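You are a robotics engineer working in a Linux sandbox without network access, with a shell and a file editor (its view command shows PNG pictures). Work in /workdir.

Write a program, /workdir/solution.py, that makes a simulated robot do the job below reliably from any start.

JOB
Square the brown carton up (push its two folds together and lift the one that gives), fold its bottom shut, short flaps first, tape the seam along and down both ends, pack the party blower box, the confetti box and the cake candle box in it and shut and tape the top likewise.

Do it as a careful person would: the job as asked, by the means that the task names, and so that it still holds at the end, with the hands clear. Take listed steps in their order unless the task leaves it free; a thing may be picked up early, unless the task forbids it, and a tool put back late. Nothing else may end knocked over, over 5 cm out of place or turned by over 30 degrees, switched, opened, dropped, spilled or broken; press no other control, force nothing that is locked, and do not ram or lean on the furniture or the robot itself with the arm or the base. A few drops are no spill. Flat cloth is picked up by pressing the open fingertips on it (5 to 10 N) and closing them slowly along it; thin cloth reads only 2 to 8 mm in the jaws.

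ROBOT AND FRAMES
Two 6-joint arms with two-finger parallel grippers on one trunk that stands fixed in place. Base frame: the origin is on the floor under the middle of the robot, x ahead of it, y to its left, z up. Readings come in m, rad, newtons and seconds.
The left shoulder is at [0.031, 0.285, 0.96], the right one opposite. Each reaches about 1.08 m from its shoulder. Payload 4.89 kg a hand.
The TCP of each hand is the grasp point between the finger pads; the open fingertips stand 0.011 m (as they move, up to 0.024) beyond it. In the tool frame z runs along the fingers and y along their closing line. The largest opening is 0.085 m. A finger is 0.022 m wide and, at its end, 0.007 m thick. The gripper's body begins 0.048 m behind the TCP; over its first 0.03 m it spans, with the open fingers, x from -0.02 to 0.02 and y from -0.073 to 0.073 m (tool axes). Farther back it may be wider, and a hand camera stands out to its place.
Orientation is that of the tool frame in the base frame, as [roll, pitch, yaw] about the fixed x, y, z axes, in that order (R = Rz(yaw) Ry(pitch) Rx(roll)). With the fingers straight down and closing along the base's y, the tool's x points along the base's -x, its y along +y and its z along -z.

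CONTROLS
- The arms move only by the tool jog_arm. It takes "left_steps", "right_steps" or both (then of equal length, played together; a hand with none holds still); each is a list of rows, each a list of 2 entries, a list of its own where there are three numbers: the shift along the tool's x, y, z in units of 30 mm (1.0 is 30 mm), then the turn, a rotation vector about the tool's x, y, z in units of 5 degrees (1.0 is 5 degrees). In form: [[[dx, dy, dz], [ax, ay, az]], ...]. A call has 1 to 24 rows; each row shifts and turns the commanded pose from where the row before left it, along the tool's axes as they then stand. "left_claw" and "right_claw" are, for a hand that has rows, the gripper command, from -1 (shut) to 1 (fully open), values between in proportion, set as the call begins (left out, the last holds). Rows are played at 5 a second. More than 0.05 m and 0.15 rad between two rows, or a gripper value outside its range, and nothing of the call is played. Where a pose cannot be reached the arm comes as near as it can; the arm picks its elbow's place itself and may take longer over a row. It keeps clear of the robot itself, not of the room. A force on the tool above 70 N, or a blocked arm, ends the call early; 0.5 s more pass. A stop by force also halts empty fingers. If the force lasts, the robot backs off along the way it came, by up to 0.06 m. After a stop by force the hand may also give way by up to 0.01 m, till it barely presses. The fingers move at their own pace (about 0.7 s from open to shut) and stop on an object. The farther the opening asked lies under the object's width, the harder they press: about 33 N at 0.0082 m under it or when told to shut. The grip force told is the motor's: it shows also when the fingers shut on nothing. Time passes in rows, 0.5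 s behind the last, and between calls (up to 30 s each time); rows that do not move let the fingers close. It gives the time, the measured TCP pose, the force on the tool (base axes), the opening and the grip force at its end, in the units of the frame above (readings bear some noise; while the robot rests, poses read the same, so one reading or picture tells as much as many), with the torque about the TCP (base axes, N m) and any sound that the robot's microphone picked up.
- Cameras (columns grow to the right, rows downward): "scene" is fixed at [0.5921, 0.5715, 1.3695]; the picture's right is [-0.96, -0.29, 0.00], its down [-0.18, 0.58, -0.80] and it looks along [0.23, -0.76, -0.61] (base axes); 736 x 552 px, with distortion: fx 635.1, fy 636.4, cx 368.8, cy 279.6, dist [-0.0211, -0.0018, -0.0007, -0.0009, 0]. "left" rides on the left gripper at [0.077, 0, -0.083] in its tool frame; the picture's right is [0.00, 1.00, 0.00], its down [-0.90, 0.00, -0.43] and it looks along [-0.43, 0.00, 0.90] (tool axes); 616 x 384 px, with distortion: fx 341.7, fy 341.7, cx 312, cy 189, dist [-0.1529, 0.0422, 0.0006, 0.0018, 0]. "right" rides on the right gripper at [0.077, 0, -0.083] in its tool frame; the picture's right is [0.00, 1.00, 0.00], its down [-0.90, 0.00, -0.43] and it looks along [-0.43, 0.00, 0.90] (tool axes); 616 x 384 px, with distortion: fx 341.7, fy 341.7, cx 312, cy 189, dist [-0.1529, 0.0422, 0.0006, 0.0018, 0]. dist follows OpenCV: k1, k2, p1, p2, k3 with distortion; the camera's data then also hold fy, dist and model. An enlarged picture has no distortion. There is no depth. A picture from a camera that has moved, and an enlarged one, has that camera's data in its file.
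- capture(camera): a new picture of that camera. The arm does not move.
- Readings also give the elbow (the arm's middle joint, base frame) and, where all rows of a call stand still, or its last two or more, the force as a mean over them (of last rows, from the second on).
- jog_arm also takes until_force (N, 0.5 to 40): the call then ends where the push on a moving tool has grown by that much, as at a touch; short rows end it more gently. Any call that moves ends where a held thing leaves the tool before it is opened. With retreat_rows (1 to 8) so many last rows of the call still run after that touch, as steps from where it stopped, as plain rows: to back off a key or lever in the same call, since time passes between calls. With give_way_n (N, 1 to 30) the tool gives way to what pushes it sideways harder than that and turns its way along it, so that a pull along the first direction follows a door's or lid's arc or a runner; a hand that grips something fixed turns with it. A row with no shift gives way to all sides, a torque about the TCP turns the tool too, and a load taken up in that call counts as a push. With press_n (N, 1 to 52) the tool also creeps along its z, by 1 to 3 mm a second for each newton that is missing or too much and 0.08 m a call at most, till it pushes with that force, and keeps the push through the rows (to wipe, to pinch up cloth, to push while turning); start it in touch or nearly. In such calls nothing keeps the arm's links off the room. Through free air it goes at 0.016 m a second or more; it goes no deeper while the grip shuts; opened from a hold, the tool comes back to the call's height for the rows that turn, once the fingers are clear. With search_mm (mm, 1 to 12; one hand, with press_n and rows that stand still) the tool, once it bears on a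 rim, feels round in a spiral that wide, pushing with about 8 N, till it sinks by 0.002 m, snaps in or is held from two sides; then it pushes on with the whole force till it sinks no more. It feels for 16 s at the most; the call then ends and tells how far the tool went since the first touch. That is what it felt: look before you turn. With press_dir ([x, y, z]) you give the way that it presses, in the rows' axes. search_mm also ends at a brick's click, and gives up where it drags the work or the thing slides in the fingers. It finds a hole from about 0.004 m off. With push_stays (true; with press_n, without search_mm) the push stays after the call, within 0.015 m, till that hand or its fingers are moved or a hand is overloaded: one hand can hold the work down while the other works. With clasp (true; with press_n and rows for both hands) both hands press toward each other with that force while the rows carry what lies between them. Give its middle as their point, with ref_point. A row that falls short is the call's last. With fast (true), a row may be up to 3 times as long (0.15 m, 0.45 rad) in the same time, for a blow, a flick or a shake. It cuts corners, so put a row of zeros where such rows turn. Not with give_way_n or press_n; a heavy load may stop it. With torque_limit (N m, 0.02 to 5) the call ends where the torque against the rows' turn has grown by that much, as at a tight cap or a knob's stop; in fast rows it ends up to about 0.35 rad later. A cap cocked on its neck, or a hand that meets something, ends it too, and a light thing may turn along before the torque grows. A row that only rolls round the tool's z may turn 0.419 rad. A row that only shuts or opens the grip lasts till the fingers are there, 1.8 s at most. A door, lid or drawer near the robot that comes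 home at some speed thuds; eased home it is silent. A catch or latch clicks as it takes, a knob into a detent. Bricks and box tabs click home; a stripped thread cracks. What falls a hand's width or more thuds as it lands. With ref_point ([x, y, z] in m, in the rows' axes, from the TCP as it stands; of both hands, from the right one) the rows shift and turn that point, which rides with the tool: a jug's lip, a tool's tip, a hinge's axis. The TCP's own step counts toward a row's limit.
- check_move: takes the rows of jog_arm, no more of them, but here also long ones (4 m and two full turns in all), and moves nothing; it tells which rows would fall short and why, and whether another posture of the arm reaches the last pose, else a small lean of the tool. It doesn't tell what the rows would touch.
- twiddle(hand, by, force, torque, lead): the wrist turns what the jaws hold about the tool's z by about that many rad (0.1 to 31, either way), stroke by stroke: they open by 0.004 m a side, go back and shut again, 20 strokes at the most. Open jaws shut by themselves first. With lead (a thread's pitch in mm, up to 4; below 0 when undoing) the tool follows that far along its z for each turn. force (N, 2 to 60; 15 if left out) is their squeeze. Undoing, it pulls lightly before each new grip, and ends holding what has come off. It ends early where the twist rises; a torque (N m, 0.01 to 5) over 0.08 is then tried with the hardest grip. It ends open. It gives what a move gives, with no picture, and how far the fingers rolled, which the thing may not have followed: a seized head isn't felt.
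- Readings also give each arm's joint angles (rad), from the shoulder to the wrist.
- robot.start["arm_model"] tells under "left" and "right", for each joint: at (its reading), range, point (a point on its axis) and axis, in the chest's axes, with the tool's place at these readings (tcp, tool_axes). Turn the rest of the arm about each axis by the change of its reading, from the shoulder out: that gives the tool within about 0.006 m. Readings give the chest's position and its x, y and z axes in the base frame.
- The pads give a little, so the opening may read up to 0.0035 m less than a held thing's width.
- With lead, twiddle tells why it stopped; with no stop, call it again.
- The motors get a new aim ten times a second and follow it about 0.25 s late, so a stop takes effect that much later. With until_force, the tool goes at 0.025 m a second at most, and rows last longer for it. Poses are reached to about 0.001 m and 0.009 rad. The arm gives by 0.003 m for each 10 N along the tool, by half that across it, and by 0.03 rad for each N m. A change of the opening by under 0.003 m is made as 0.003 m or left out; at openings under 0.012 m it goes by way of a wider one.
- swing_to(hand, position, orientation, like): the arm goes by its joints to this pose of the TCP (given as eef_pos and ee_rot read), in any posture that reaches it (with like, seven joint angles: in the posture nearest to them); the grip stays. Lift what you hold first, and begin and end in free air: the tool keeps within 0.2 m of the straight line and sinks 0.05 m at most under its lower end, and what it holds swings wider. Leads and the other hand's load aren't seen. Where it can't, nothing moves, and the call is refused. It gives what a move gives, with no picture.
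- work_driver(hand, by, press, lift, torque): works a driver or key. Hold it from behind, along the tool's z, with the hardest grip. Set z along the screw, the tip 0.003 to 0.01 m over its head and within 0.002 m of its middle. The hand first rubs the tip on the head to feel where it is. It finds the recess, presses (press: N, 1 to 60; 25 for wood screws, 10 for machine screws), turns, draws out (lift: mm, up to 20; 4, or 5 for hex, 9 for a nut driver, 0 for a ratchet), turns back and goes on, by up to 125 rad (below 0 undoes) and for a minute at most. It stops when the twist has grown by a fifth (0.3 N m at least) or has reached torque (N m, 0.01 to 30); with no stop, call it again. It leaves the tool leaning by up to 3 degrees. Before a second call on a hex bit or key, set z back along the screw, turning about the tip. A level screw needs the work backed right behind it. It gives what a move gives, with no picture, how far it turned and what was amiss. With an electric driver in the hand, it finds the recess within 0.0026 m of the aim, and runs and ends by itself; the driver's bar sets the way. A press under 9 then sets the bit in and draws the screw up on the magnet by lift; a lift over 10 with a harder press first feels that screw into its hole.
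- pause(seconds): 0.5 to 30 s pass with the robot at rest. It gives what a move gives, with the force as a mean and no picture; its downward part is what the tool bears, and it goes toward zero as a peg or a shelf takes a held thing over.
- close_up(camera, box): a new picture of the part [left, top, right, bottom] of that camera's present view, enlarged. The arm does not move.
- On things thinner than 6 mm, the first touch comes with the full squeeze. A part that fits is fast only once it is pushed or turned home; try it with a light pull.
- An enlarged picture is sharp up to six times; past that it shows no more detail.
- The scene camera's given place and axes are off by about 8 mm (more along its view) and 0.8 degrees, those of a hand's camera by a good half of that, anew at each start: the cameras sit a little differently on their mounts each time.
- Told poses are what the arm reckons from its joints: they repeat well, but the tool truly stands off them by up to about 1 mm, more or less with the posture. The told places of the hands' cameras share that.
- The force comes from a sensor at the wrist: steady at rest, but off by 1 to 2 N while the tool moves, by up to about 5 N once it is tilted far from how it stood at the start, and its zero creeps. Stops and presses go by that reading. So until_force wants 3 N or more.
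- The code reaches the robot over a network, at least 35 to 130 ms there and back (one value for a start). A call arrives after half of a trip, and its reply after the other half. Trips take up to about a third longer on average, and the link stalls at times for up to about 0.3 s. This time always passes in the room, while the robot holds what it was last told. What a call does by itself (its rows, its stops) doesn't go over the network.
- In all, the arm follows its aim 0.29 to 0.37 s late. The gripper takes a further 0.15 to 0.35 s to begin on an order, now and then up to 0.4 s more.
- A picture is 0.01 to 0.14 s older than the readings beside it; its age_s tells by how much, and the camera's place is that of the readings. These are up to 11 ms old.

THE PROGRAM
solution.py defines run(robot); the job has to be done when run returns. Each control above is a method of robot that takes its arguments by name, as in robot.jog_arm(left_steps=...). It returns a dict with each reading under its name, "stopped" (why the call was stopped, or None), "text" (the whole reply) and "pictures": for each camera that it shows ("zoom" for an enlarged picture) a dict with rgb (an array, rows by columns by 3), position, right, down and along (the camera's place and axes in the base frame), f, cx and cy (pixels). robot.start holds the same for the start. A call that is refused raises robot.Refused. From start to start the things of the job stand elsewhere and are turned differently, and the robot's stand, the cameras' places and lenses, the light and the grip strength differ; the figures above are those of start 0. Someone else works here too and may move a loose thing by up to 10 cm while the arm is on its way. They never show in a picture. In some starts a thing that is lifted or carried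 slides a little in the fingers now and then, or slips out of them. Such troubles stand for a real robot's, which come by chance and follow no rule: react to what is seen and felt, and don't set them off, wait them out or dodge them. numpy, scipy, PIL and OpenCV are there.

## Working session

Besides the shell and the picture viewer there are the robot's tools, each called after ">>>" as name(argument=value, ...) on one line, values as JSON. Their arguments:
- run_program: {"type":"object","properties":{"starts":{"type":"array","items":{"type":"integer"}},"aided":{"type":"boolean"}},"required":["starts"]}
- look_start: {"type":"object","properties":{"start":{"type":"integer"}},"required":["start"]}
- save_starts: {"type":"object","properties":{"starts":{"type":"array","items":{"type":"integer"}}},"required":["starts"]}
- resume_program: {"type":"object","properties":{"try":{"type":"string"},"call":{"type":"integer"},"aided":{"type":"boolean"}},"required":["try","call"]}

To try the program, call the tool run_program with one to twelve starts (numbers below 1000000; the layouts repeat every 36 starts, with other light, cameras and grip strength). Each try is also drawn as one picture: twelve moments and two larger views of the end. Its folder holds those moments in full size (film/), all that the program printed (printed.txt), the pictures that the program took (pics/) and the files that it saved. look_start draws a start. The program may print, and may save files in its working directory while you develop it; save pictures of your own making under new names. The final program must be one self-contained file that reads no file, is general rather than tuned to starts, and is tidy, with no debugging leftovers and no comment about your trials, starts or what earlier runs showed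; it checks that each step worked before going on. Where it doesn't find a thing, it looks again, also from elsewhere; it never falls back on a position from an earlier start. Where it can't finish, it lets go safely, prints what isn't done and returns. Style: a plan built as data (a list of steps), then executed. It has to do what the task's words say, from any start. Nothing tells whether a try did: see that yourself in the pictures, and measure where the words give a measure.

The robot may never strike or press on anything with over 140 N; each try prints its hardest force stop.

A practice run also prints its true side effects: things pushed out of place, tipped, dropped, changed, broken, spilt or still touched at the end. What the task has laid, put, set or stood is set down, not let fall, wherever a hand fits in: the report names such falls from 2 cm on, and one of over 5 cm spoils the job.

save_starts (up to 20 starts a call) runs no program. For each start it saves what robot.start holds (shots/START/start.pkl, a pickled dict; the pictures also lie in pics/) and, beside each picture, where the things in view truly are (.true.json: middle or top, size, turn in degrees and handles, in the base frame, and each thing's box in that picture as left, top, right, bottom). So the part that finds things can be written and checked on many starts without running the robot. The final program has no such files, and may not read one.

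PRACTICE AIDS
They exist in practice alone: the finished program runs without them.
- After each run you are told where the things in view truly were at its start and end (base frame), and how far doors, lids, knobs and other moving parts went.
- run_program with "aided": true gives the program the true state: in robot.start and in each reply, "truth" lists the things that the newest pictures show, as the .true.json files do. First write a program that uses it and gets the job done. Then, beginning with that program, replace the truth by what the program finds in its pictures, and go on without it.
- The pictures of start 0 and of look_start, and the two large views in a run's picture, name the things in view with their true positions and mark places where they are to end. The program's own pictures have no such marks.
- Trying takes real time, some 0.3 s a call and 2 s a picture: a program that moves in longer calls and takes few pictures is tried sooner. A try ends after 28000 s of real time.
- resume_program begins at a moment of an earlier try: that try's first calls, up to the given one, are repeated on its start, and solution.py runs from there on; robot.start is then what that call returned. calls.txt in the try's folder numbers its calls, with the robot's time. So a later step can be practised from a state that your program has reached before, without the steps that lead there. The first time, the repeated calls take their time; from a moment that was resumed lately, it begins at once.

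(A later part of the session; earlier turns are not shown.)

```bash
cd /workdir && sed -n 360,700p src/f_steps.py
```

```text
            job.put_down()
            job.survey()
            return
    raise Trouble("the tape gun is out of reach")


def ready_gun(job):
    """Sees to it that the gun lies ready to be taken."""
    for _ in range(5):
        job.see_gun()
        if working_grip(job) is not None:
            return
        fetch_gun(job)
    raise Trouble("the tape gun does not come to lie ready")


def put_gun_back(job):
    world = job.world
    for _ in range(3):
        if "gun" in world.held:
            job.put_down()
        ready_gun(job)
        far, angle = apart(world.gun @ shift(*GUN_MIDDLE), world.gun_home @ shift(*GUN_MIDDLE))
        if far < 0.02 and angle < 10:
            world.gun_home = None
            return
        take_gun(job)
    raise Trouble("the tape gun does not come to lie in its place")


def tape_seam(job):
    """Holds the long flaps shut with the left hand and tapes up one end, along the seam and down the other end."""
    if job.world.gun_home is not None:
        ready_gun(job)
    arms, carton = job.arms, job.world.carton
    frame, top, end = carton.frame, carton.rim + CARD / 2, LONG / 2 + CARD / 2
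    along, grip = frame[:3, 1], GUN_GRIP

    def astride(height, opening):
        return frame @ aim((0, 0.07, top + 0.007 + height), (0, -sin(40), -cos(40)), (0, 1, 0), fingertip(opening))

    def beside(height):
        return frame @ aim((0.06, -0.03, top + 0.006 + height), (-0.55, -0.7, -1), (1, 0, 0), fingertip(0))

    def gun(y, z, lean):
        axes = np.column_stack([(0, 0, -1), (0, -1, 0), (-1, 0, 0)])
        return frame @ pose_of((0, y, top + z), axes) @ turn(z=lean) @ grip

    def roller():
        """Where the roller is aimed, along the seam and over the top."""
        return apply(inverse(frame), (arms.aimed["right"] @ inverse(grip))[:3, 3])[1:] - (0, top)

    arms.travel("left", astride(0.11, 0.075), grip=0.075)
    free = {"left": arms.force("left")}
    arms.follow(step=0.012, left=astride(0.03, 0.075))
    arms.follow(step=0.005, grips={"left": 0.05}, left=astride(0.002, 0.05))
    arms.push(22, 0.03, zero=free, left=-UP)
    job.see_carton(replace(carton, flaps=(90.0,) * 4), keep_left=True)
    if apart(frame, job.world.carton.frame)[0] > 0.015:
        raise Trouble("the carton has moved from under the hand")
    frame = job.world.carton.frame
    job.world.other_states = [replace(job.world.carton, flaps=carton.flaps)]
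    job.see_gun()
    take_gun(job)

    arms.travel("right", gun(-end - 0.07, 0.07, 0))
    grip = job.grip_on_gun(7)
    arms.follow(step=0.02, right=[gun(-end - 0.045, -0.02, 0), gun(-end - ROLLER - 0.012, -TAPE_DOWN + 0.006, 0)], rest=1)
    arms.push(8, 0.045, give=0.002, right=along)
    arms.follow(step=0.006, right=gun(roller()[0], -0.009, 0))
    arms.follow(step=0.008, right=[gun(-end - ROLLER - 0.004, -0.009, 0), gun(-end - ROLLER, 0.018, 0)], rest=1)
    grip = job.grip_on_gun(14)
    arms.follow(step=0.008, right=gun(-end + 0.007, 0.018, 0), rest=1)
    arms.push(12, 0.03, right=-UP)
    pressed = roller()[1]
    arms.follow(step=0.008, right=gun(0.02, pressed, 0))

    arms.follow(left=[shift(*0.03 * along + 0.04 * UP) @ arms.aimed["left"], shift(*0.05 * frame[:3, 0]) @ beside(0.06)], grips={"left": 0})
    arms.follow(step=0.015, left=beside(0.006), rest=1)
    arms.push(22, 0.03, left=-UP)

    arms.follow(step=0.008, right=[gun(end - 0.007, pressed, 0), gun(end - 0.007, 0.018, 0)], rest=1)
    grip = job.grip_on_gun(14)
    leaning = [gun(end - 0.007 + 0.025 * share, 0.018, 65 * share) for share in np.linspace(0, 1, 9)]
    arms.follow(step=0.01, right=leaning + [gun(end + ROLLER + 0.008, -0.011, 65)], rest=1)
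    arms.push(8, 0.04, give=0.0007, right=-along)
    wall = roller()[0]
    arms.follow(step=0.006, right=gun(wall, -TAPE_DOWN, 65))
    arms.follow(swing=4, right=gun(wall, -TAPE_DOWN, 30), rest=1)
    arms.follow(step=0.015, right=[gun(end + 0.035, -TAPE_DOWN, 55), gun(end + 0.06, 0.06, 45)])
    arms.nudge(left=0.08 * UP + 0.04 * frame[:3, 0])
    arms.retire("left")


def check_tape(job):
    """Looks that the flaps stay shut and that the tape runs along the seam and down both ends."""
    views = job.see_carton(job.world.carton, *job.world.other_states)
    carton = job.world.carton
    if min(carton.flaps) < 80:
        raise Trouble("the flaps do not stay shut")
    for ends in ((("right", -125, 35), ("left", 90, 35)), (("left", 120, 45), ("right", -100, 45))):
        for hand, azimuth, elevation in ends:
            job.arms.retire(other_than(hand))
            end = apply(carton.frame, (0, np.sign(azimuth) * LONG / 2, carton.rim - 0.03))
            views += job.look(hand, end, carton.heading + azimuth, elevation, 0.29)
        gaps = tape_gaps(views, carton)
        if not gaps:
            return
    raise Trouble("no tape shows on " + ", ".join(gaps))


# ---------------------------------------------------------------- turning over and packing

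# Grips on a box as the hand's lean and its place along the box. Those for packing centre the hand and its camera over it.
PACKING_GRIP = ((0, -0.02), (11, 0.0), (21, 0.014))
ANY_GRIP = PACKING_GRIP + ((-12, -0.004), (-24, -0.008))


def tip_over(job):
    """Clasps the carton by its short walls and lays it down with the open end toward the robot."""
    arms, carton = job.arms, job.world.carton
    if carton.lying:
        return
    opening, along = 0.05, carton.frame[:3, 1]
    lying = carton.at(flat_pose(max(carton.x, 0.74), carton.y, TIP_HEADING), corner=180 - carton.corner, flaps=(0.0,) * 4, lying=True, sealed=True)

    def fingers(way, lean, pitch, back, tip):
        wall = shift(y=way * (LONG / 2 + CARD / 2)) @ turn(z=carton.corner - 89)
        pointing = (cos(lean) * sin(pitch), -way * sin(lean), -cos(lean) * cos(pitch))
        return wall @ aim((0, way * (0.011 * cos(lean) + back), 0), pointing, (0, way, 0), tip)

    def clasp(share, back=0.0, height=0.0):
        """The left hand's two fingertips turn the carton; the right hand's shut ones are its pivot."""
        level = blend(carton.frame, lying.frame, share) @ shift(z=carton.middle + (lying.middle - carton.middle) * share + height)
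        return {"left": level @ turn(y=90 * share) @ fingers(1, TIP_LEAN, TIP_PITCH, back, fingertip(opening) - 0.004),
                "right": level @ turn(y=30 * share) @ fingers(-1, 22, 30, back, fingertip(0) - 0.004)}
    for hand, width in zip(HANDS, (opening, 0)):
        arms.travel(hand, clasp(0, 0.03, 0.07)[hand], grip=width)
    arms.approach(**sides([clasp(0, 0.03), clasp(0, 0.008)]))
    arms.push(9, 0.03, left=-along, right=along)
    squeeze = np.mean([(arms.aimed[hand] - clasp(0)[hand])[:3, 3] @ along * way for hand, way in zip(HANDS, (1, -1))])
    job.world.held.add("carton")
    job.world.other_states = [lying]
    way = [clasp(share, squeeze, 0.025 + 0.04 * sin(180 * share)) for share in np.linspace(0, 1, 13)]
    arms.follow(step=0.012, swing=4, **sides(way))
    arms.follow(step=0.006, rest=1, **clasp(1, squeeze))
    arms.follow(step=0.01, **clasp(1, 0.02))
    arms.follow(**clasp(1, 0.035, 0.09))
    job.world.held.discard("carton")
    job.see_carton(lying, carton)
    if not job.world.carton.lying:
        raise Trouble("the carton has not tipped over")


def box_grips(name, pose, styles=ANY_GRIP):
    """The ways to take a box across its width."""
    box, _, width, height = as_it_lies(name, pose)
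    return [box @ aim((end * ahead, 0, height / 2 - 0.016), (end * sin(lean), 0, -cos(lean)), (end, 0, 0), fingertip(width))
            for (lean, ahead), end in product(styles, (1, -1))]


def room_for_hand(grip, blocks, opening=0.08):
    """The least gap between these blocks and a hand that comes down to this grip."""
    hand = gripper_balls(opening)
    points = np.vstack([apply(shift(z=height) @ grip, hand[:, :3]) for height in (0, 0.05, 0.1)])
    return min((distance_to(block, points) - np.tile(hand[:, 3], 3)).min() for block in blocks)


def reach_to_spare(hand, grip):
    """A margin, much like a gap, that is above 0 where the arm gets down to this grip without being stretched out."""
    way = [shift(z=0.1) @ grip, grip]
    return 0.1 * (min(joints_for(hand, pose)[2] for pose in way) - 0.3) if reaches(hand, way) else 0.0


def best_grip(world, hand, name, box, styles=ANY_GRIP):
    """The grip on a box lying there with the most room and reach to spare, and that margin."""
    around = world.carton.plates() + world.boxes_besides(name)
    best = (None, 0.0)
    for rank, grip in enumerate(box_grips(name, box, styles)):
        margin = min(reach_to_spare(hand, grip), 0.012 - 0.0003 * rank)
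        if margin > best[1]:
            best = max(best, (grip, min(margin, room_for_hand(grip, around) - 0.003)), key=lambda found: found[1])
    return best


def pick_box(job, hand, name, grip):
    """Takes the box with about that grip and lifts it. Returns its pose in the tool frame."""
    arms, world = job.arms, job.world
    height = 0.1 + 0.12 * world.in_carton(world.boxes[name])
    arms.travel(hand, shift(z=height) @ grip, grip=0.08)
    job.see_box(hand, name)
    box = world.boxes[name]
    grip = min(box_grips(name, box), key=lambda other: apart(grip, other)[1])
    _, length, width, _ = as_it_lies(name, box)
    arms.follow(step=0.02, **{hand: shift(z=height - 0.05) @ grip})
    arms.approach(6, **{hand: grip})
    arms.take(hand, width - 0.004, width - 0.0033, width + 0.004, "the " + name)
    world.held.add(name)
    in_hand = inverse(grip) @ box
    arms.load[hand] = balls(apply(in_hand, (0.025 - length / 2, 0, 0.005)), apply(in_hand, (length / 2 - 0.025, 0, 0.005)), 0.027, 3)
    job.put_down = lambda: set_box_down(job, hand, name, in_hand, box, height)
    arms.follow(step=0.02, **{hand: shift(z=height) @ grip})
    return in_hand


def set_box_down(job, hand, name, in_hand, place, height, most_slide=np.inf):
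    arms = job.arms
    arms.travel(hand, shift(z=height) @ place @ inverse(in_hand))
    slide = box_slide(job.view(hand), name, arms.pose(hand), in_hand)
    if abs(slide) > most_slide:
        raise Trouble(f"the {name} sits askew in the fingers")
    grip = place @ shift(-slide * (abs(slide) > 0.004)) @ inverse(in_hand)
    job.world.boxes[name] = place
    arms.follow(**{hand: shift(z=height) @ grip})
    arms.approach(8, **{hand: shift(z=0.02) @ grip})
    arms.follow(step=0.003, until=4, **{hand: shift(z=-0.005) @ grip})
    arms.release(hand, arms.opening(hand) + 0.017)
    job.world.held.discard(name)
    arms.follow(step=0.02, **{hand: shift(z=height) @ grip})


def relay_place(world, hand, name, in_hand, roll):
    """A free place on the table or the board where this hand can set the box, rolled by that much, and the right hand can take it."""
    half, board, others = np.array(BOXES[name]) / 2, Block(world.board, np.array(BOARD) / 2), world.boxes_besides(name)
    around = others + world.carton.plates()
    rolled = shift(z=half[1] * sin(roll) + half[2] * (cos(roll) - 1)) @ turn(x=roll)

    def margins(box, on_board):
        """What that place has to spare, the quickest to reckon first."""
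        yield 0.2 * world.inside_table(footprint(box))
        for other in others + [board] * (not on_board):
            yield gap_between(box, other) - 0.01
        grip = box.pose @ rolled @ inverse(in_hand)
        yield reach_to_spare(hand, grip)
        yield room_for_hand(grip, around) - 0.003
        yield best_grip(world, "right", name, box.pose, PACKING_GRIP)[1]
    most, best = 0.0, None
    for spacing, angle in ((0.025, 30), (0.012, 15)):
        for x, y, heading in product(np.arange(world.edge + 0.25, world.edge, -spacing), np.arange(-0.125, 0.25, spacing), range(0, 360, angle)):
            box = Block(flat_pose(x, y, heading, TABLE + half[2]), half)
            on_board = np.all(np.abs(apply(inverse(world.board), corners_of(box)))[:, :2] < board.half[:2])
            box = Block(shift(z=BOARD[2] * on_board) @ box.pose, half)
            if all(margin > most for margin in margins(box, on_board)):
                most, best = min(margins(box, on_board)), box.pose @ rolled
        if best is not None:
            return best
    raise Trouble(f"there is no place to set the {name} down")


def rake_way(world, name):
    """A hand, its pose with the fingertips on the box, and the pull that brings the box best toward where it can be taken."""
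    box, others, plates = world.boxes[name], world.boxes_besides(name), world.carton.plates()
    top, inside, floor = box[:3, 3] + UP * as_it_lies(name, box)[3] / 2, world.in_carton(box), world.floor_under(box)
    goal = world.carton.frame[:2, 3] if inside else (world.edge + 0.13, 0.1)
    fences = others + plates[::3] + [Block(world.board, np.array(BOARD) / 2)] * int(floor == 0)

    def gap(pull):
        block = box_block(name, shift(*pull) @ box)
        return min([0.005, world.inside_table(footprint(block))] + [gap_between(block, fence) for fence in fences])

    def worth(pull):
        end = shift(*pull) @ box
        return max(best_grip(world, hand, name, end)[1] for hand in HANDS) - 0.02 * np.linalg.norm(end[:2, 3] - goal) - 0.02 * np.linalg.norm(pull)
    pulls = [far * np.array([cos(way), sin(way), 0]) for way, far in product(range(0, 360, 20), (0.02, 0.04, 0.065, 0.09))]
    pulls = [pull for pull in pulls if all(gap(share * pull) >= gap(0 * pull) - 0.001 for share in (0.3, 0.6, 1))
             and (inside or world.floor_under(shift(*pull + 0.012 * unit(pull)) @ box) == floor)]
    for pull, lean, way, hand in product(sorted(pulls, key=worth, reverse=True), (20, 0, 40), range(0, 360, 30), HANDS):
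        away = np.array([cos(way), sin(way), 0])
        touch = aim(top, away * sin(lean) - UP * cos(lean), -away, fingertip(0) + 0.004)
        if all(reach_to_spare(hand, pose) > 0.01 and room_for_hand(pose, others + plates, 0.0) > 0.003 for pose in (touch, shift(*pull) @ touch)):
            return hand, touch, pull
    raise Trouble(f"no hand gets at the {name}")


def rake(job, name):
    """Draws a box along with a fingertip on its top."""
    arms, height = job.arms, 0.1 + 0.12 * job.world.in_carton(job.world.boxes[name])
    hand, touch, pull = rake_way(job.world, name)
    arms.retire(other_than(hand))
    arms.travel(hand, shift(z=height) @ touch, grip=0)
    arms.follow(**{hand: shift(z=height - 0.05) @ touch})
    arms.approach(6, **{hand: shift(z=0.012) @ touch})
    arms.push(4, 0.03, **{hand: -UP})
    arms.nudge(step=0.008, **{hand: pull})
    arms.nudge(**{hand: height * UP})
    job.survey()


def lies_packed(world, name):
    """Whether the box lies flat on the stack in the middle of the carton, where the short flaps swing clear of it."""
    box = inverse(world.carton.frame) @ world.boxes[name]
    return box[2, 2] > 0.7 and abs(box[0, 3]) < 0.022 and abs(box[1, 3]) + abs(box[1, 0]) * BOXES[name][0] / 2 < 0.012


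def pack(job, name):
    """Sets a box on the stack in the carton. Where the right hand cannot take it as it lies, it is first laid ready for it."""
    arms, world = job.arms, job.world
    for _ in range(8):
        if lies_packed(world, name):
            world.packed.append(name)
            del world.boxes[name]
            job.see_carton(world.carton)
            return
        grips = [(hand, styles, best_grip(world, hand, name, world.boxes[name], styles)[0])
                 for hand, styles in (("right", PACKING_GRIP), ("left", ANY_GRIP), ("right", ANY_GRIP))]
        hand, styles, grip = next((way for way in grips if way[2] is not None), grips[0])
        if grip is None:
            rake(job, name)
            continue
        arms.retire(other_than(hand))
        in_hand = pick_box(job, hand, name, grip)
        if world.boxes[name][2, 2] < 0.7:
            set_box_down(job, hand, name, in_hand, relay_place(world, hand, name, in_hand, 45), 0.1)
            job.survey()
        elif styles == ANY_GRIP:
            set_box_down(job, hand, name, in_hand, relay_place(world, hand, name, in_hand, 0), 0.1)
        else:
            place = world.carton.frame @ shift(z=world.stack + BOXES[name][2] / 2) @ turn(z=180 * (in_hand[0, 0] > 0))
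            set_box_down(job, hand, name, in_hand, place, 0.205 - world.stack, most_slide=0.012)
            job.see_box(hand, name)
    raise Trouble(f"the {name} does not come to lie in the carton")


def let_go(job):
    """Sets down what the hands still hold and takes them away."""
    arms, world = job.arms, job.world
    arms.forget_aims()
    if "carton" in world.held and arms.holding:
        arms.follow(step=0.003, until=4, right=shift(z=-0.04) @ arms.aimed["right"])
        arms.release("right", 0.05)
    if not arms.holding:
        world.held.clear()
    for hand in HANDS:
        arms.back_off(hand)
    for hand in list(arms.holding):
        arms.retire(other_than(hand))
        job.put_down()
    arms.retire(*HANDS)
```

```bash
cd /workdir && cat dev/ed.py dev/x_drop.py dev/packsim.py dev/aid.py; cat /tmp/b3.py; grep -n "box_rests" -r dev/*.py /tmp/*.py | head -20
```

```text
def edit(p,*pairs):
    s=open(p).read()
    for a,b in pairs:
        assert s.count(a)==1,(p,a,s.count(a)); s=s.replace(a,b)
    open(p,'w').write(s)
def between(p,a,b,new):
    s=open(p).read(); i=s.index(a); j=s.index(b,i) if b else len(s); open(p,'w').write(s[:i]+new+s[j:])

# dev only: lets things go in mid-carry, to practise the recoveries
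import random
_travel, _done, _rng = Arms.travel, set(), []
DROP_STEPS = None
def _tr(s, hand, goal, grip=None):
    what, step = s.holding.get(hand, ('',))[0], JOB[0].step
    if not _rng:
        _rng.append(random.Random(int(1e6 * abs(s.robot.start['left_eef_pos'][0] + s.robot.start['right_eef_pos'][1])) + SEED)); r = _rng[0]
        _rng.append(DROP_STEPS or ['pack the ' + n for n in r.sample(list(BOXES), 2)] + [r.choice(['tape the top', 'put the tape gun back after the top'])])
    r, steps = _rng
    if what and 'flap' not in what and step in steps and step not in _done and hand == 'right':
        _done.add(step); poses = [arm_at(hand, a)[0] for a in s.way_to(hand, goal)]
        share = r.uniform(0.1, 0.9) if 'gun' in what else min(1.0, r.uniform(0.2, 1.3))
        s.follow(step=0.045, swing=8.3, **{hand: poses[:1 + int(share * (len(poses) - 1))]}); w = s.opening(hand)
        for to in (w + 0.012, w - 0.005):
            s.reading = s.robot.jog_arm(**{hand + '_steps': [[[0, 0, 0], [0, 0, 0]]] * 4, hand + '_claw': to / 0.0425 - 1})
        s.forget_aims(); s.note_empty(hand)
        raise Trouble('INJECTED drop of %s at %.2f, %s' % (what, share, np.round(1000 * s.pose(hand)[:3, 3])))
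    return _travel(s, hand, goal, grip)
Arms.travel = _tr
SEED = 0
exec(open('/workdir/dev/data.py').read()); exec(open('/workdir/dev/plan_view.py').read())
from types import SimpleNamespace
from layouts import things
EDGE=json.load(open('/workdir/dev/edges.json'))
def world_of(S,rng):
    w=World(); T=things(S); b=T['party blower box']; w.edge=EDGE[str(S)]+rng.normal()*.003
    c=T.get('brown carton',dict(centre=[.85,-.2],yaw=-90)); f=flat_pose(*c['centre'][:2],c['yaw']+90)@shift(y=-SHORT/2)
    w.carton=Carton(f[0,3],f[1,3],heading_of(f),sealed=True)
    w.gun=true_gun(T.get('red tape gun',dict(centre=[w.edge+.21,f[1,3]-.33],yaw=0)))
    w.board=true_pose(T.get('order board',dict(centre=[*b['centre'][:2],.745],yaw=b['yaw']+2))); w.boxes={n:shift(*rng.normal(size=2)*.002)@true_pose(T[n]) for n in BOXES}
    w.left_end=corners_of(Block(w.board,np.array(BOARD)/2))[:,1].max()-0.005
    job=SimpleNamespace(world=w); g=work_place(job)@shift(*rng.normal(size=2)*.004)@turn(z=-2+rng.normal())
    w.carton=w.carton.at(g,corner=91.,lying=False,flaps=(rng.uniform(-36,-26),0.,rng.uniform(-32,-23),0.))
    return job
def disturb(w,name,rng):
    for _ in range(200):
        a=rng.uniform(0,360); r=rng.uniform(.03,.1); p=shift(r*cos(a),r*sin(a))@w.boxes[name]@turn(z=rng.normal()*8)
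        p[2,3]=TABLE+BOXES[name][2]/2+w.floor_under(p); b=box_block(name,p)
        if w.inside_table(footprint(b))>0.01 and min(gap_between(b,o) for o in [box_block(n,q) for n,q in w.boxes.items() if n!=name]+[w.carton.block])>0.015:
            w.boxes[name]=p; return
def one(a):
    S,k=a; rng=np.random.default_rng(S*100+k); job=world_of(S,rng); w=job.world; out=[]; moved=rng.integers(3) if k else -1
    for i,name in enumerate(BOXES):
        if i==moved: disturb(w,name,rng); out.append('*')
        for _ in range(6):
            if best_grip(w,'right',name,w.boxes[name],PACKING_GRIP)[0] is not None: out.append('R'); break
            hand,g=next(((h,g) for h in HANDS for g in [best_grip(w,h,name,w.boxes[name])[0]] if g is not None),(0,None))
            t=time.time()
            try:
                if g is None:
                    hand,touch,pull=rake_way(w,name); out.append('k%s%.0f(%.0fs)'%(hand[0],1000*np.linalg.norm(pull),time.time()-t)); w.boxes[name]=shift(*pull)@w.boxes[name]; continue
                w.boxes[name]=relay_place(w,hand,name,inverse(g)@w.boxes[name],0); out.append('%s%.0f'%(hand[0],1000*w.inside_table(footprint(box_block(name,w.boxes[name])))))
            except Trouble as e: out.append('NO '+str(e)[:15]); cv2.imwrite('/tmp/fail_%d_%d.png'%a,top_view(w)[...,::-1]); return a,out
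        else: out.append('STUCK'); cv2.imwrite('/tmp/fail_%d_%d.png'%a,top_view(w,[(box_block(name,w.boxes[name]),(255,0,0))])[...,::-1]); return a,out
        del w.boxes[name]
    return a,out
if __name__=='__main__':
    from multiprocessing import Pool
    K=int(sys.argv[1]); rows={}
    with Pool(2) as P:
        for (S,k),o in P.imap(one,list(product(range(36),range(K)))): rows.setdefault(S,[]).append(' '.join(o))
    for S,r in rows.items(): print(S,r[0],'||',' | '.join(x for x in r[1:] if 'NO' in x or 'k' in x or 'STUCK' in x))


# ================================================================ dev only: logging against the truth
import builtins, pickle, time, sys, traceback
np.set_printoptions(precision=1, suppress=True, linewidth=200)
_log = open('log.txt', 'w')
def print(*a):
    _log.write(' '.join(str(x) for x in a) + '\n'); _log.flush()
    if sys.exc_info()[0] not in (None, Trouble): _log.write('!! BUG ' + traceback.format_exc()[-700:]); builtins.print('!! BUG')
    if str(a[0]).startswith(('Setb', 'Not', 'While', 'The')): builtins.print(*a)

def true_carton(T, guess):
    """Carton state from the truth's walls and hinges."""
    end = 'top' if guess.sealed else 'bottom'
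    names = ('back', 'left', 'front', 'right') if guess.sealed else ('front', 'left', 'back', 'right')
    corner = guess.corner
    for w in ('left', 'right', 'back'):
        t = T.get('brown carton %s wall' % w)
        if t:
            corner = 180 - t['now'] if (w == 'back') != guess.sealed else t['now']; break
    flaps = tuple(T.get('brown carton %s %s flap' % (n, end), {}).get('now', g) for n, g in zip(names, guess.flaps))
    c = replace(guess, corner=corner, flaps=flaps)
    mids = [(-c.half_depth, c.skew), (0, LONG / 2), (c.half_depth, -c.skew), (0, -LONG / 2)]
    A, B = [], []
    for k, n in enumerate(names):
        t = T.get('brown carton' if n == 'front' else 'brown carton %s wall' % n)
        if t: A.append((*mids[k], 0)); B.append(t['centre'])
        for e in ('top', 'bottom'):
            t = T.get('brown carton %s %s flap' % (n, e))
            if t: A.append((*mids[k], (0.051 - 0.004 * (k % 2)) * (1 if e == end else -1))); B.append(t['pivot'])
    if len(A) < 3: return None
    r = least_squares(lambda p: (apply(replace(c, x=p[0], y=p[1], heading=p[2]).body, A) - B).ravel(), [c.x, c.y, c.heading])
    e = r.fun.reshape(-1, 3)
    if np.abs(e).max() > 0.005: print('  !! truth residual max', np.abs(e).max(0), 'mean', e.mean(0), 'tilt', T.get('brown carton', {}).get('tilt'))
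    return replace(c, x=r.x[0], y=r.x[1], heading=r.x[2])

def show(c): return '(%.4f %.4f) h%.1f c%.0f f%s' % (c.x, c.y, c.heading, c.corner, ' '.join('%.0f' % f for f in c.flaps))
def true_gun(t): return flat_pose(*t['centre'][:2], t['yaw'], TABLE + GUN_HEIGHT) @ shift(0.1415, -0.05)
def true_pose(t): return flat_pose(*t['centre'][:2], t['yaw'], t['centre'][2])

RESUME = None
class Counted:
    def __init__(s, robot):
        s.robot = robot; s.Refused = robot.Refused; s.start = robot.start; s.calls = 0; s.pics = []; s.T = {}
        if RESUME: s.calls = RESUME['calls']; s.start = dict(s.pause(seconds=0.5), pictures={})
    def __getattr__(s, name):
        def call(**k):
            s.calls += 1
            r = getattr(s.robot, name)(**k)
            if name == 'jog_arm' and (r['stopped'] and 'as much as' not in r['stopped'] and '(left hand): the held' not in r['stopped'] or 'short' in r['text']): print('   !! call', s.calls, r['stopped'], '|', *[l for l in r['text'].split('\n') if 'short' in l][:1])
            if name == 'check_move' and 'short' in r['text']: print('   check', s.calls, r['text'][:100])
            if name == 'capture':
                s.T.update({t['name']: t for t in r.get('truth', [])}); p = r['pictures'][k['camera']]
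                s.pics.append(dict(p, camera=k['camera'], rgb=cv2.imencode('.png', p['rgb'])[1]))
            return r
        return call
def perr(a, t, per=180):
    if t is None: return 'no truth'
    d = inverse(true_gun(t) if 'gun' in t['name'] else true_pose(t)) @ a
    return np.r_[1000 * d[:3, 3], wrap(heading_of(d), per)], 'tilt %s up %.1f' % (t['tilt'], a[2, 2]) if t['tilt'] or a[2, 2] < 0.9 else ''
def plain(v): return vars(v) if isinstance(v, Carton) else [plain(x) for x in v] if isinstance(v, list) else v
def logged(kind):
    def deco(f):
        def g(s, *a, **k):
            R = s.robot; R.pics = []; R.T = {}; before = {n: plain(copy(v)) for n, v in vars(s.world).items()}; mounts = {h: tuple(m) for h, m in s.mounts.items()}
            try: return f(s, *a, **k)
            finally:
                s.n += 1
                pickle.dump(dict(kind=kind, step=s.step, args=[plain(x) for x in a], pics=R.pics, truth=dict(R.T), before=before, mounts=mounts, gauge=s.gauge, after={n: plain(v) for n, v in vars(s.world).items()}, arms={k: v for k, v in s.arms.reading.items() if k.startswith(HANDS)}), open('look%02d.pkl' % s.n, 'wb'))
        return g
    return deco
class Job(Job):
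    def __init__(s, robot):
        super().__init__(Counted(robot)); s.n = 0; s.step = ''
        if RESUME:
            import base64
            d = pickle.loads(base64.b64decode(RESUME['state'])); w = d['world']; w['carton'] = Carton(**w['carton']); w['other_states'] = [Carton(**c) for c in w.get('other_states', [])]
            vars(s.world).update(w); s.n = d['job']['n']; s.mounts = {h: Mount(*m) for h, m in d['job'].get('mounts', s.mounts).items()}
            s.world.packed = d['job'].get('packed', s.world.packed); del PLAN[:[p.name for p in PLAN].index(RESUME['step'])]; s.skip = RESUME.get('skip', True)
    def note(s, text):
        s.step = text
        pickle.dump(dict(calls=s.robot.calls, step=text, world={n: plain(v) for n, v in vars(s.world).items()}, job=dict(n=s.n, mounts={h: tuple(m) for h, m in s.mounts.items()})), open('state%03d.pkl' % s.robot.calls, 'wb'))
        print('#', text, 't=%.0f call %d' % (s.arms.reading['time'], s.robot.calls))
    def note_carton(s, views, states, starts=()):
        global _shares; _shares = []
        ok = super().note_carton(views, states, starts); c = s.world.carton; t = c and true_carton(s.robot.T, c)
        print('  carton', c and show(c), 'L' * bool(c and c.lying), 'shares', ' '.join('%.2f' % x for x in _shares), 'moved', c and np.round(1000 * apply(inverse(states[0].frame), c.frame[:3, 3])[:2]), *(['err', np.r_[1000 * apply(inverse(t.frame), c.frame[:3, 3])[:2], c.heading - t.heading, c.corner - t.corner, np.subtract(c.flaps, t.flaps)].round()] if t else []))
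        return ok
    @logged('survey')
    def survey(s):
        if getattr(s, 'skip', False): s.skip = False; return
        super().survey(); w = s.world; T = s.robot.T
        print('  survey edge %.3f' % w.edge, 'gun', *perr(w.gun, T.get('red tape gun'), 360), *[x for n, b in w.boxes.items() for x in (n[:5], *perr(b, T.get(n)))])
    @logged('carton')
    def see_carton(s, *a, **k): return super().see_carton(*a, **k)
    @logged('gun')
    def see_gun(s): super().see_gun(); print('  gun', *perr(s.world.gun, s.robot.T.get('red tape gun'), 360), 'match %.2f' % _fit.match)
    @logged('box')
    def see_box(s, hand, name):
        super().see_box(hand, name); b = inverse(s.world.carton.frame) @ s.world.boxes[name]
        print('  box', hand, name, *perr(s.world.boxes[name], s.robot.T.get(name)), 'match %.2f' % _fit.match, *(['in carton', np.r_[1000 * b[:2, 3], wrap(heading_of(b), 180)]] if s.world.in_carton(s.world.boxes[name]) else []))
    @logged('gauge')
    def gauge_gun(s): super().gauge_gun(); print('  gauge front %.1f' % (1000 * (s.gauge[-1] - HANDLE_FRONT)))
    @logged('held')
    def grip_on_gun(s, m): return super().grip_on_gun(m)
def spy(name, after):
    f = globals()[name]
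    def g(*a, **k): r = f(*a, **k); after(r, *a); return r
    globals()[name] = g
_shares = []
spy('find_carton', lambda r, *a: _shares.append(r[2]))
spy('find_resting', lambda r, v, name, *a: (globals().update(_fit=r), r.match < 0.3 and print('   low match', name, '%.2f' % r.match)))
spy('box_slide', lambda r, *a: print('   slide %.1f' % (1000 * r)))
spy('tape_gaps', lambda r, *a: r and print('   gaps', r))
spy('slid_gun', lambda r, *a: print('   gun slid', 1000 * (GUN_GRIP @ r[0])[:3, 3], '%.1f deg miss %.2f' % (turn_between(np.eye(4), GUN_GRIP @ r[0])[1], 1000 * r[1])))
_take = Arms.take
def _t(s, hand, *a):
    _take(s, hand, *a); print('   take', a[-1], s.opening(hand), s.reading[hand + '_gripper_force'], s.force(hand))
Arms.take = _t
exec(open('/workdir/dev/data.py').read())
CASES=[('1043',20),('1043',23),('1044',34),('1044',36),('1044',45),('1046',25),('1046',29),('1049',28),('1052',21),('1052',31),('1052',32),('1055',22),('1055',28),('1058',24),('1058',27),('1063',21),('1063',27),('1068',21),('1068',23),('1071',28)]
def one(c):
    d=look_n('060_start'+c[0],c[1]); n=d['step'][9:]; t=d['truth'][n]; C=Carton(**d['after']['carton']); near=d['after']['boxes'][n][:3,3]
    V=views_of(d); s='%s %s tilt %3d survey err %s'%(c[0],n[:5],t['tilt'],np.round(1000*(near-t['centre'])).astype(int))
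    for W in (1.0,0.4):
        globals()['SIDEW']=W; t0=time.time(); f=find_tumbled(V,n,near,C.plates())
        if f.thing is None: s+=' | none'; continue
        L,*dims=as_it_lies(n,f.thing); s+=' | %s yaw %.0f h%.0f tilt %.0f m%.2f %.0fs'%(np.round(1000*(f.thing[:3,3]-t['centre'])).astype(int),wrap(heading_of(L)-t['yaw'],180),1000*dims[2],np.degrees(np.arccos(L[2,2])),f.match,time.time()-t0)
    return s
from multiprocessing import Pool
with Pool(2) as P: print('\n'.join(P.map(one,CASES)))
dev/reboxes.py:13:                best=search(V[:7],n,box_rests(n,BOARD[2])[:1]); globals()['find_resting']=old
dev/reboxes.py:20:            f=find_resting(V,n,box_rests(n,last[2,3]-TABLE-BOXES[n][2]/2),[place_of(last)]); D=inverse(t)@f.thing
/tmp/b2.py:16:        rests=box_rests(name,w.floor_under(last))[:1]
/tmp/d_old.py:305:def box_rests(name, floor):
/tmp/v2.py:15:            for n in BOXES: t0=time.time(); B.append(rep('S '+n,find_resting(V,n,box_rests(n,0.011)[:1],all_ways(blobs(V,n,0.77))),true_pose(T[n])))
/tmp/v2.py:22:            n=d['name']; t=true_pose(T[n]); rep('box '+d['pics'][0]['camera'],find_resting(V,n,box_rests(n,t[2,3]-TABLE-BOXES[n][2]/2),[(t[0,3]+.004,t[1,3]+.004,heading_of(t)+3)]),t)
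```

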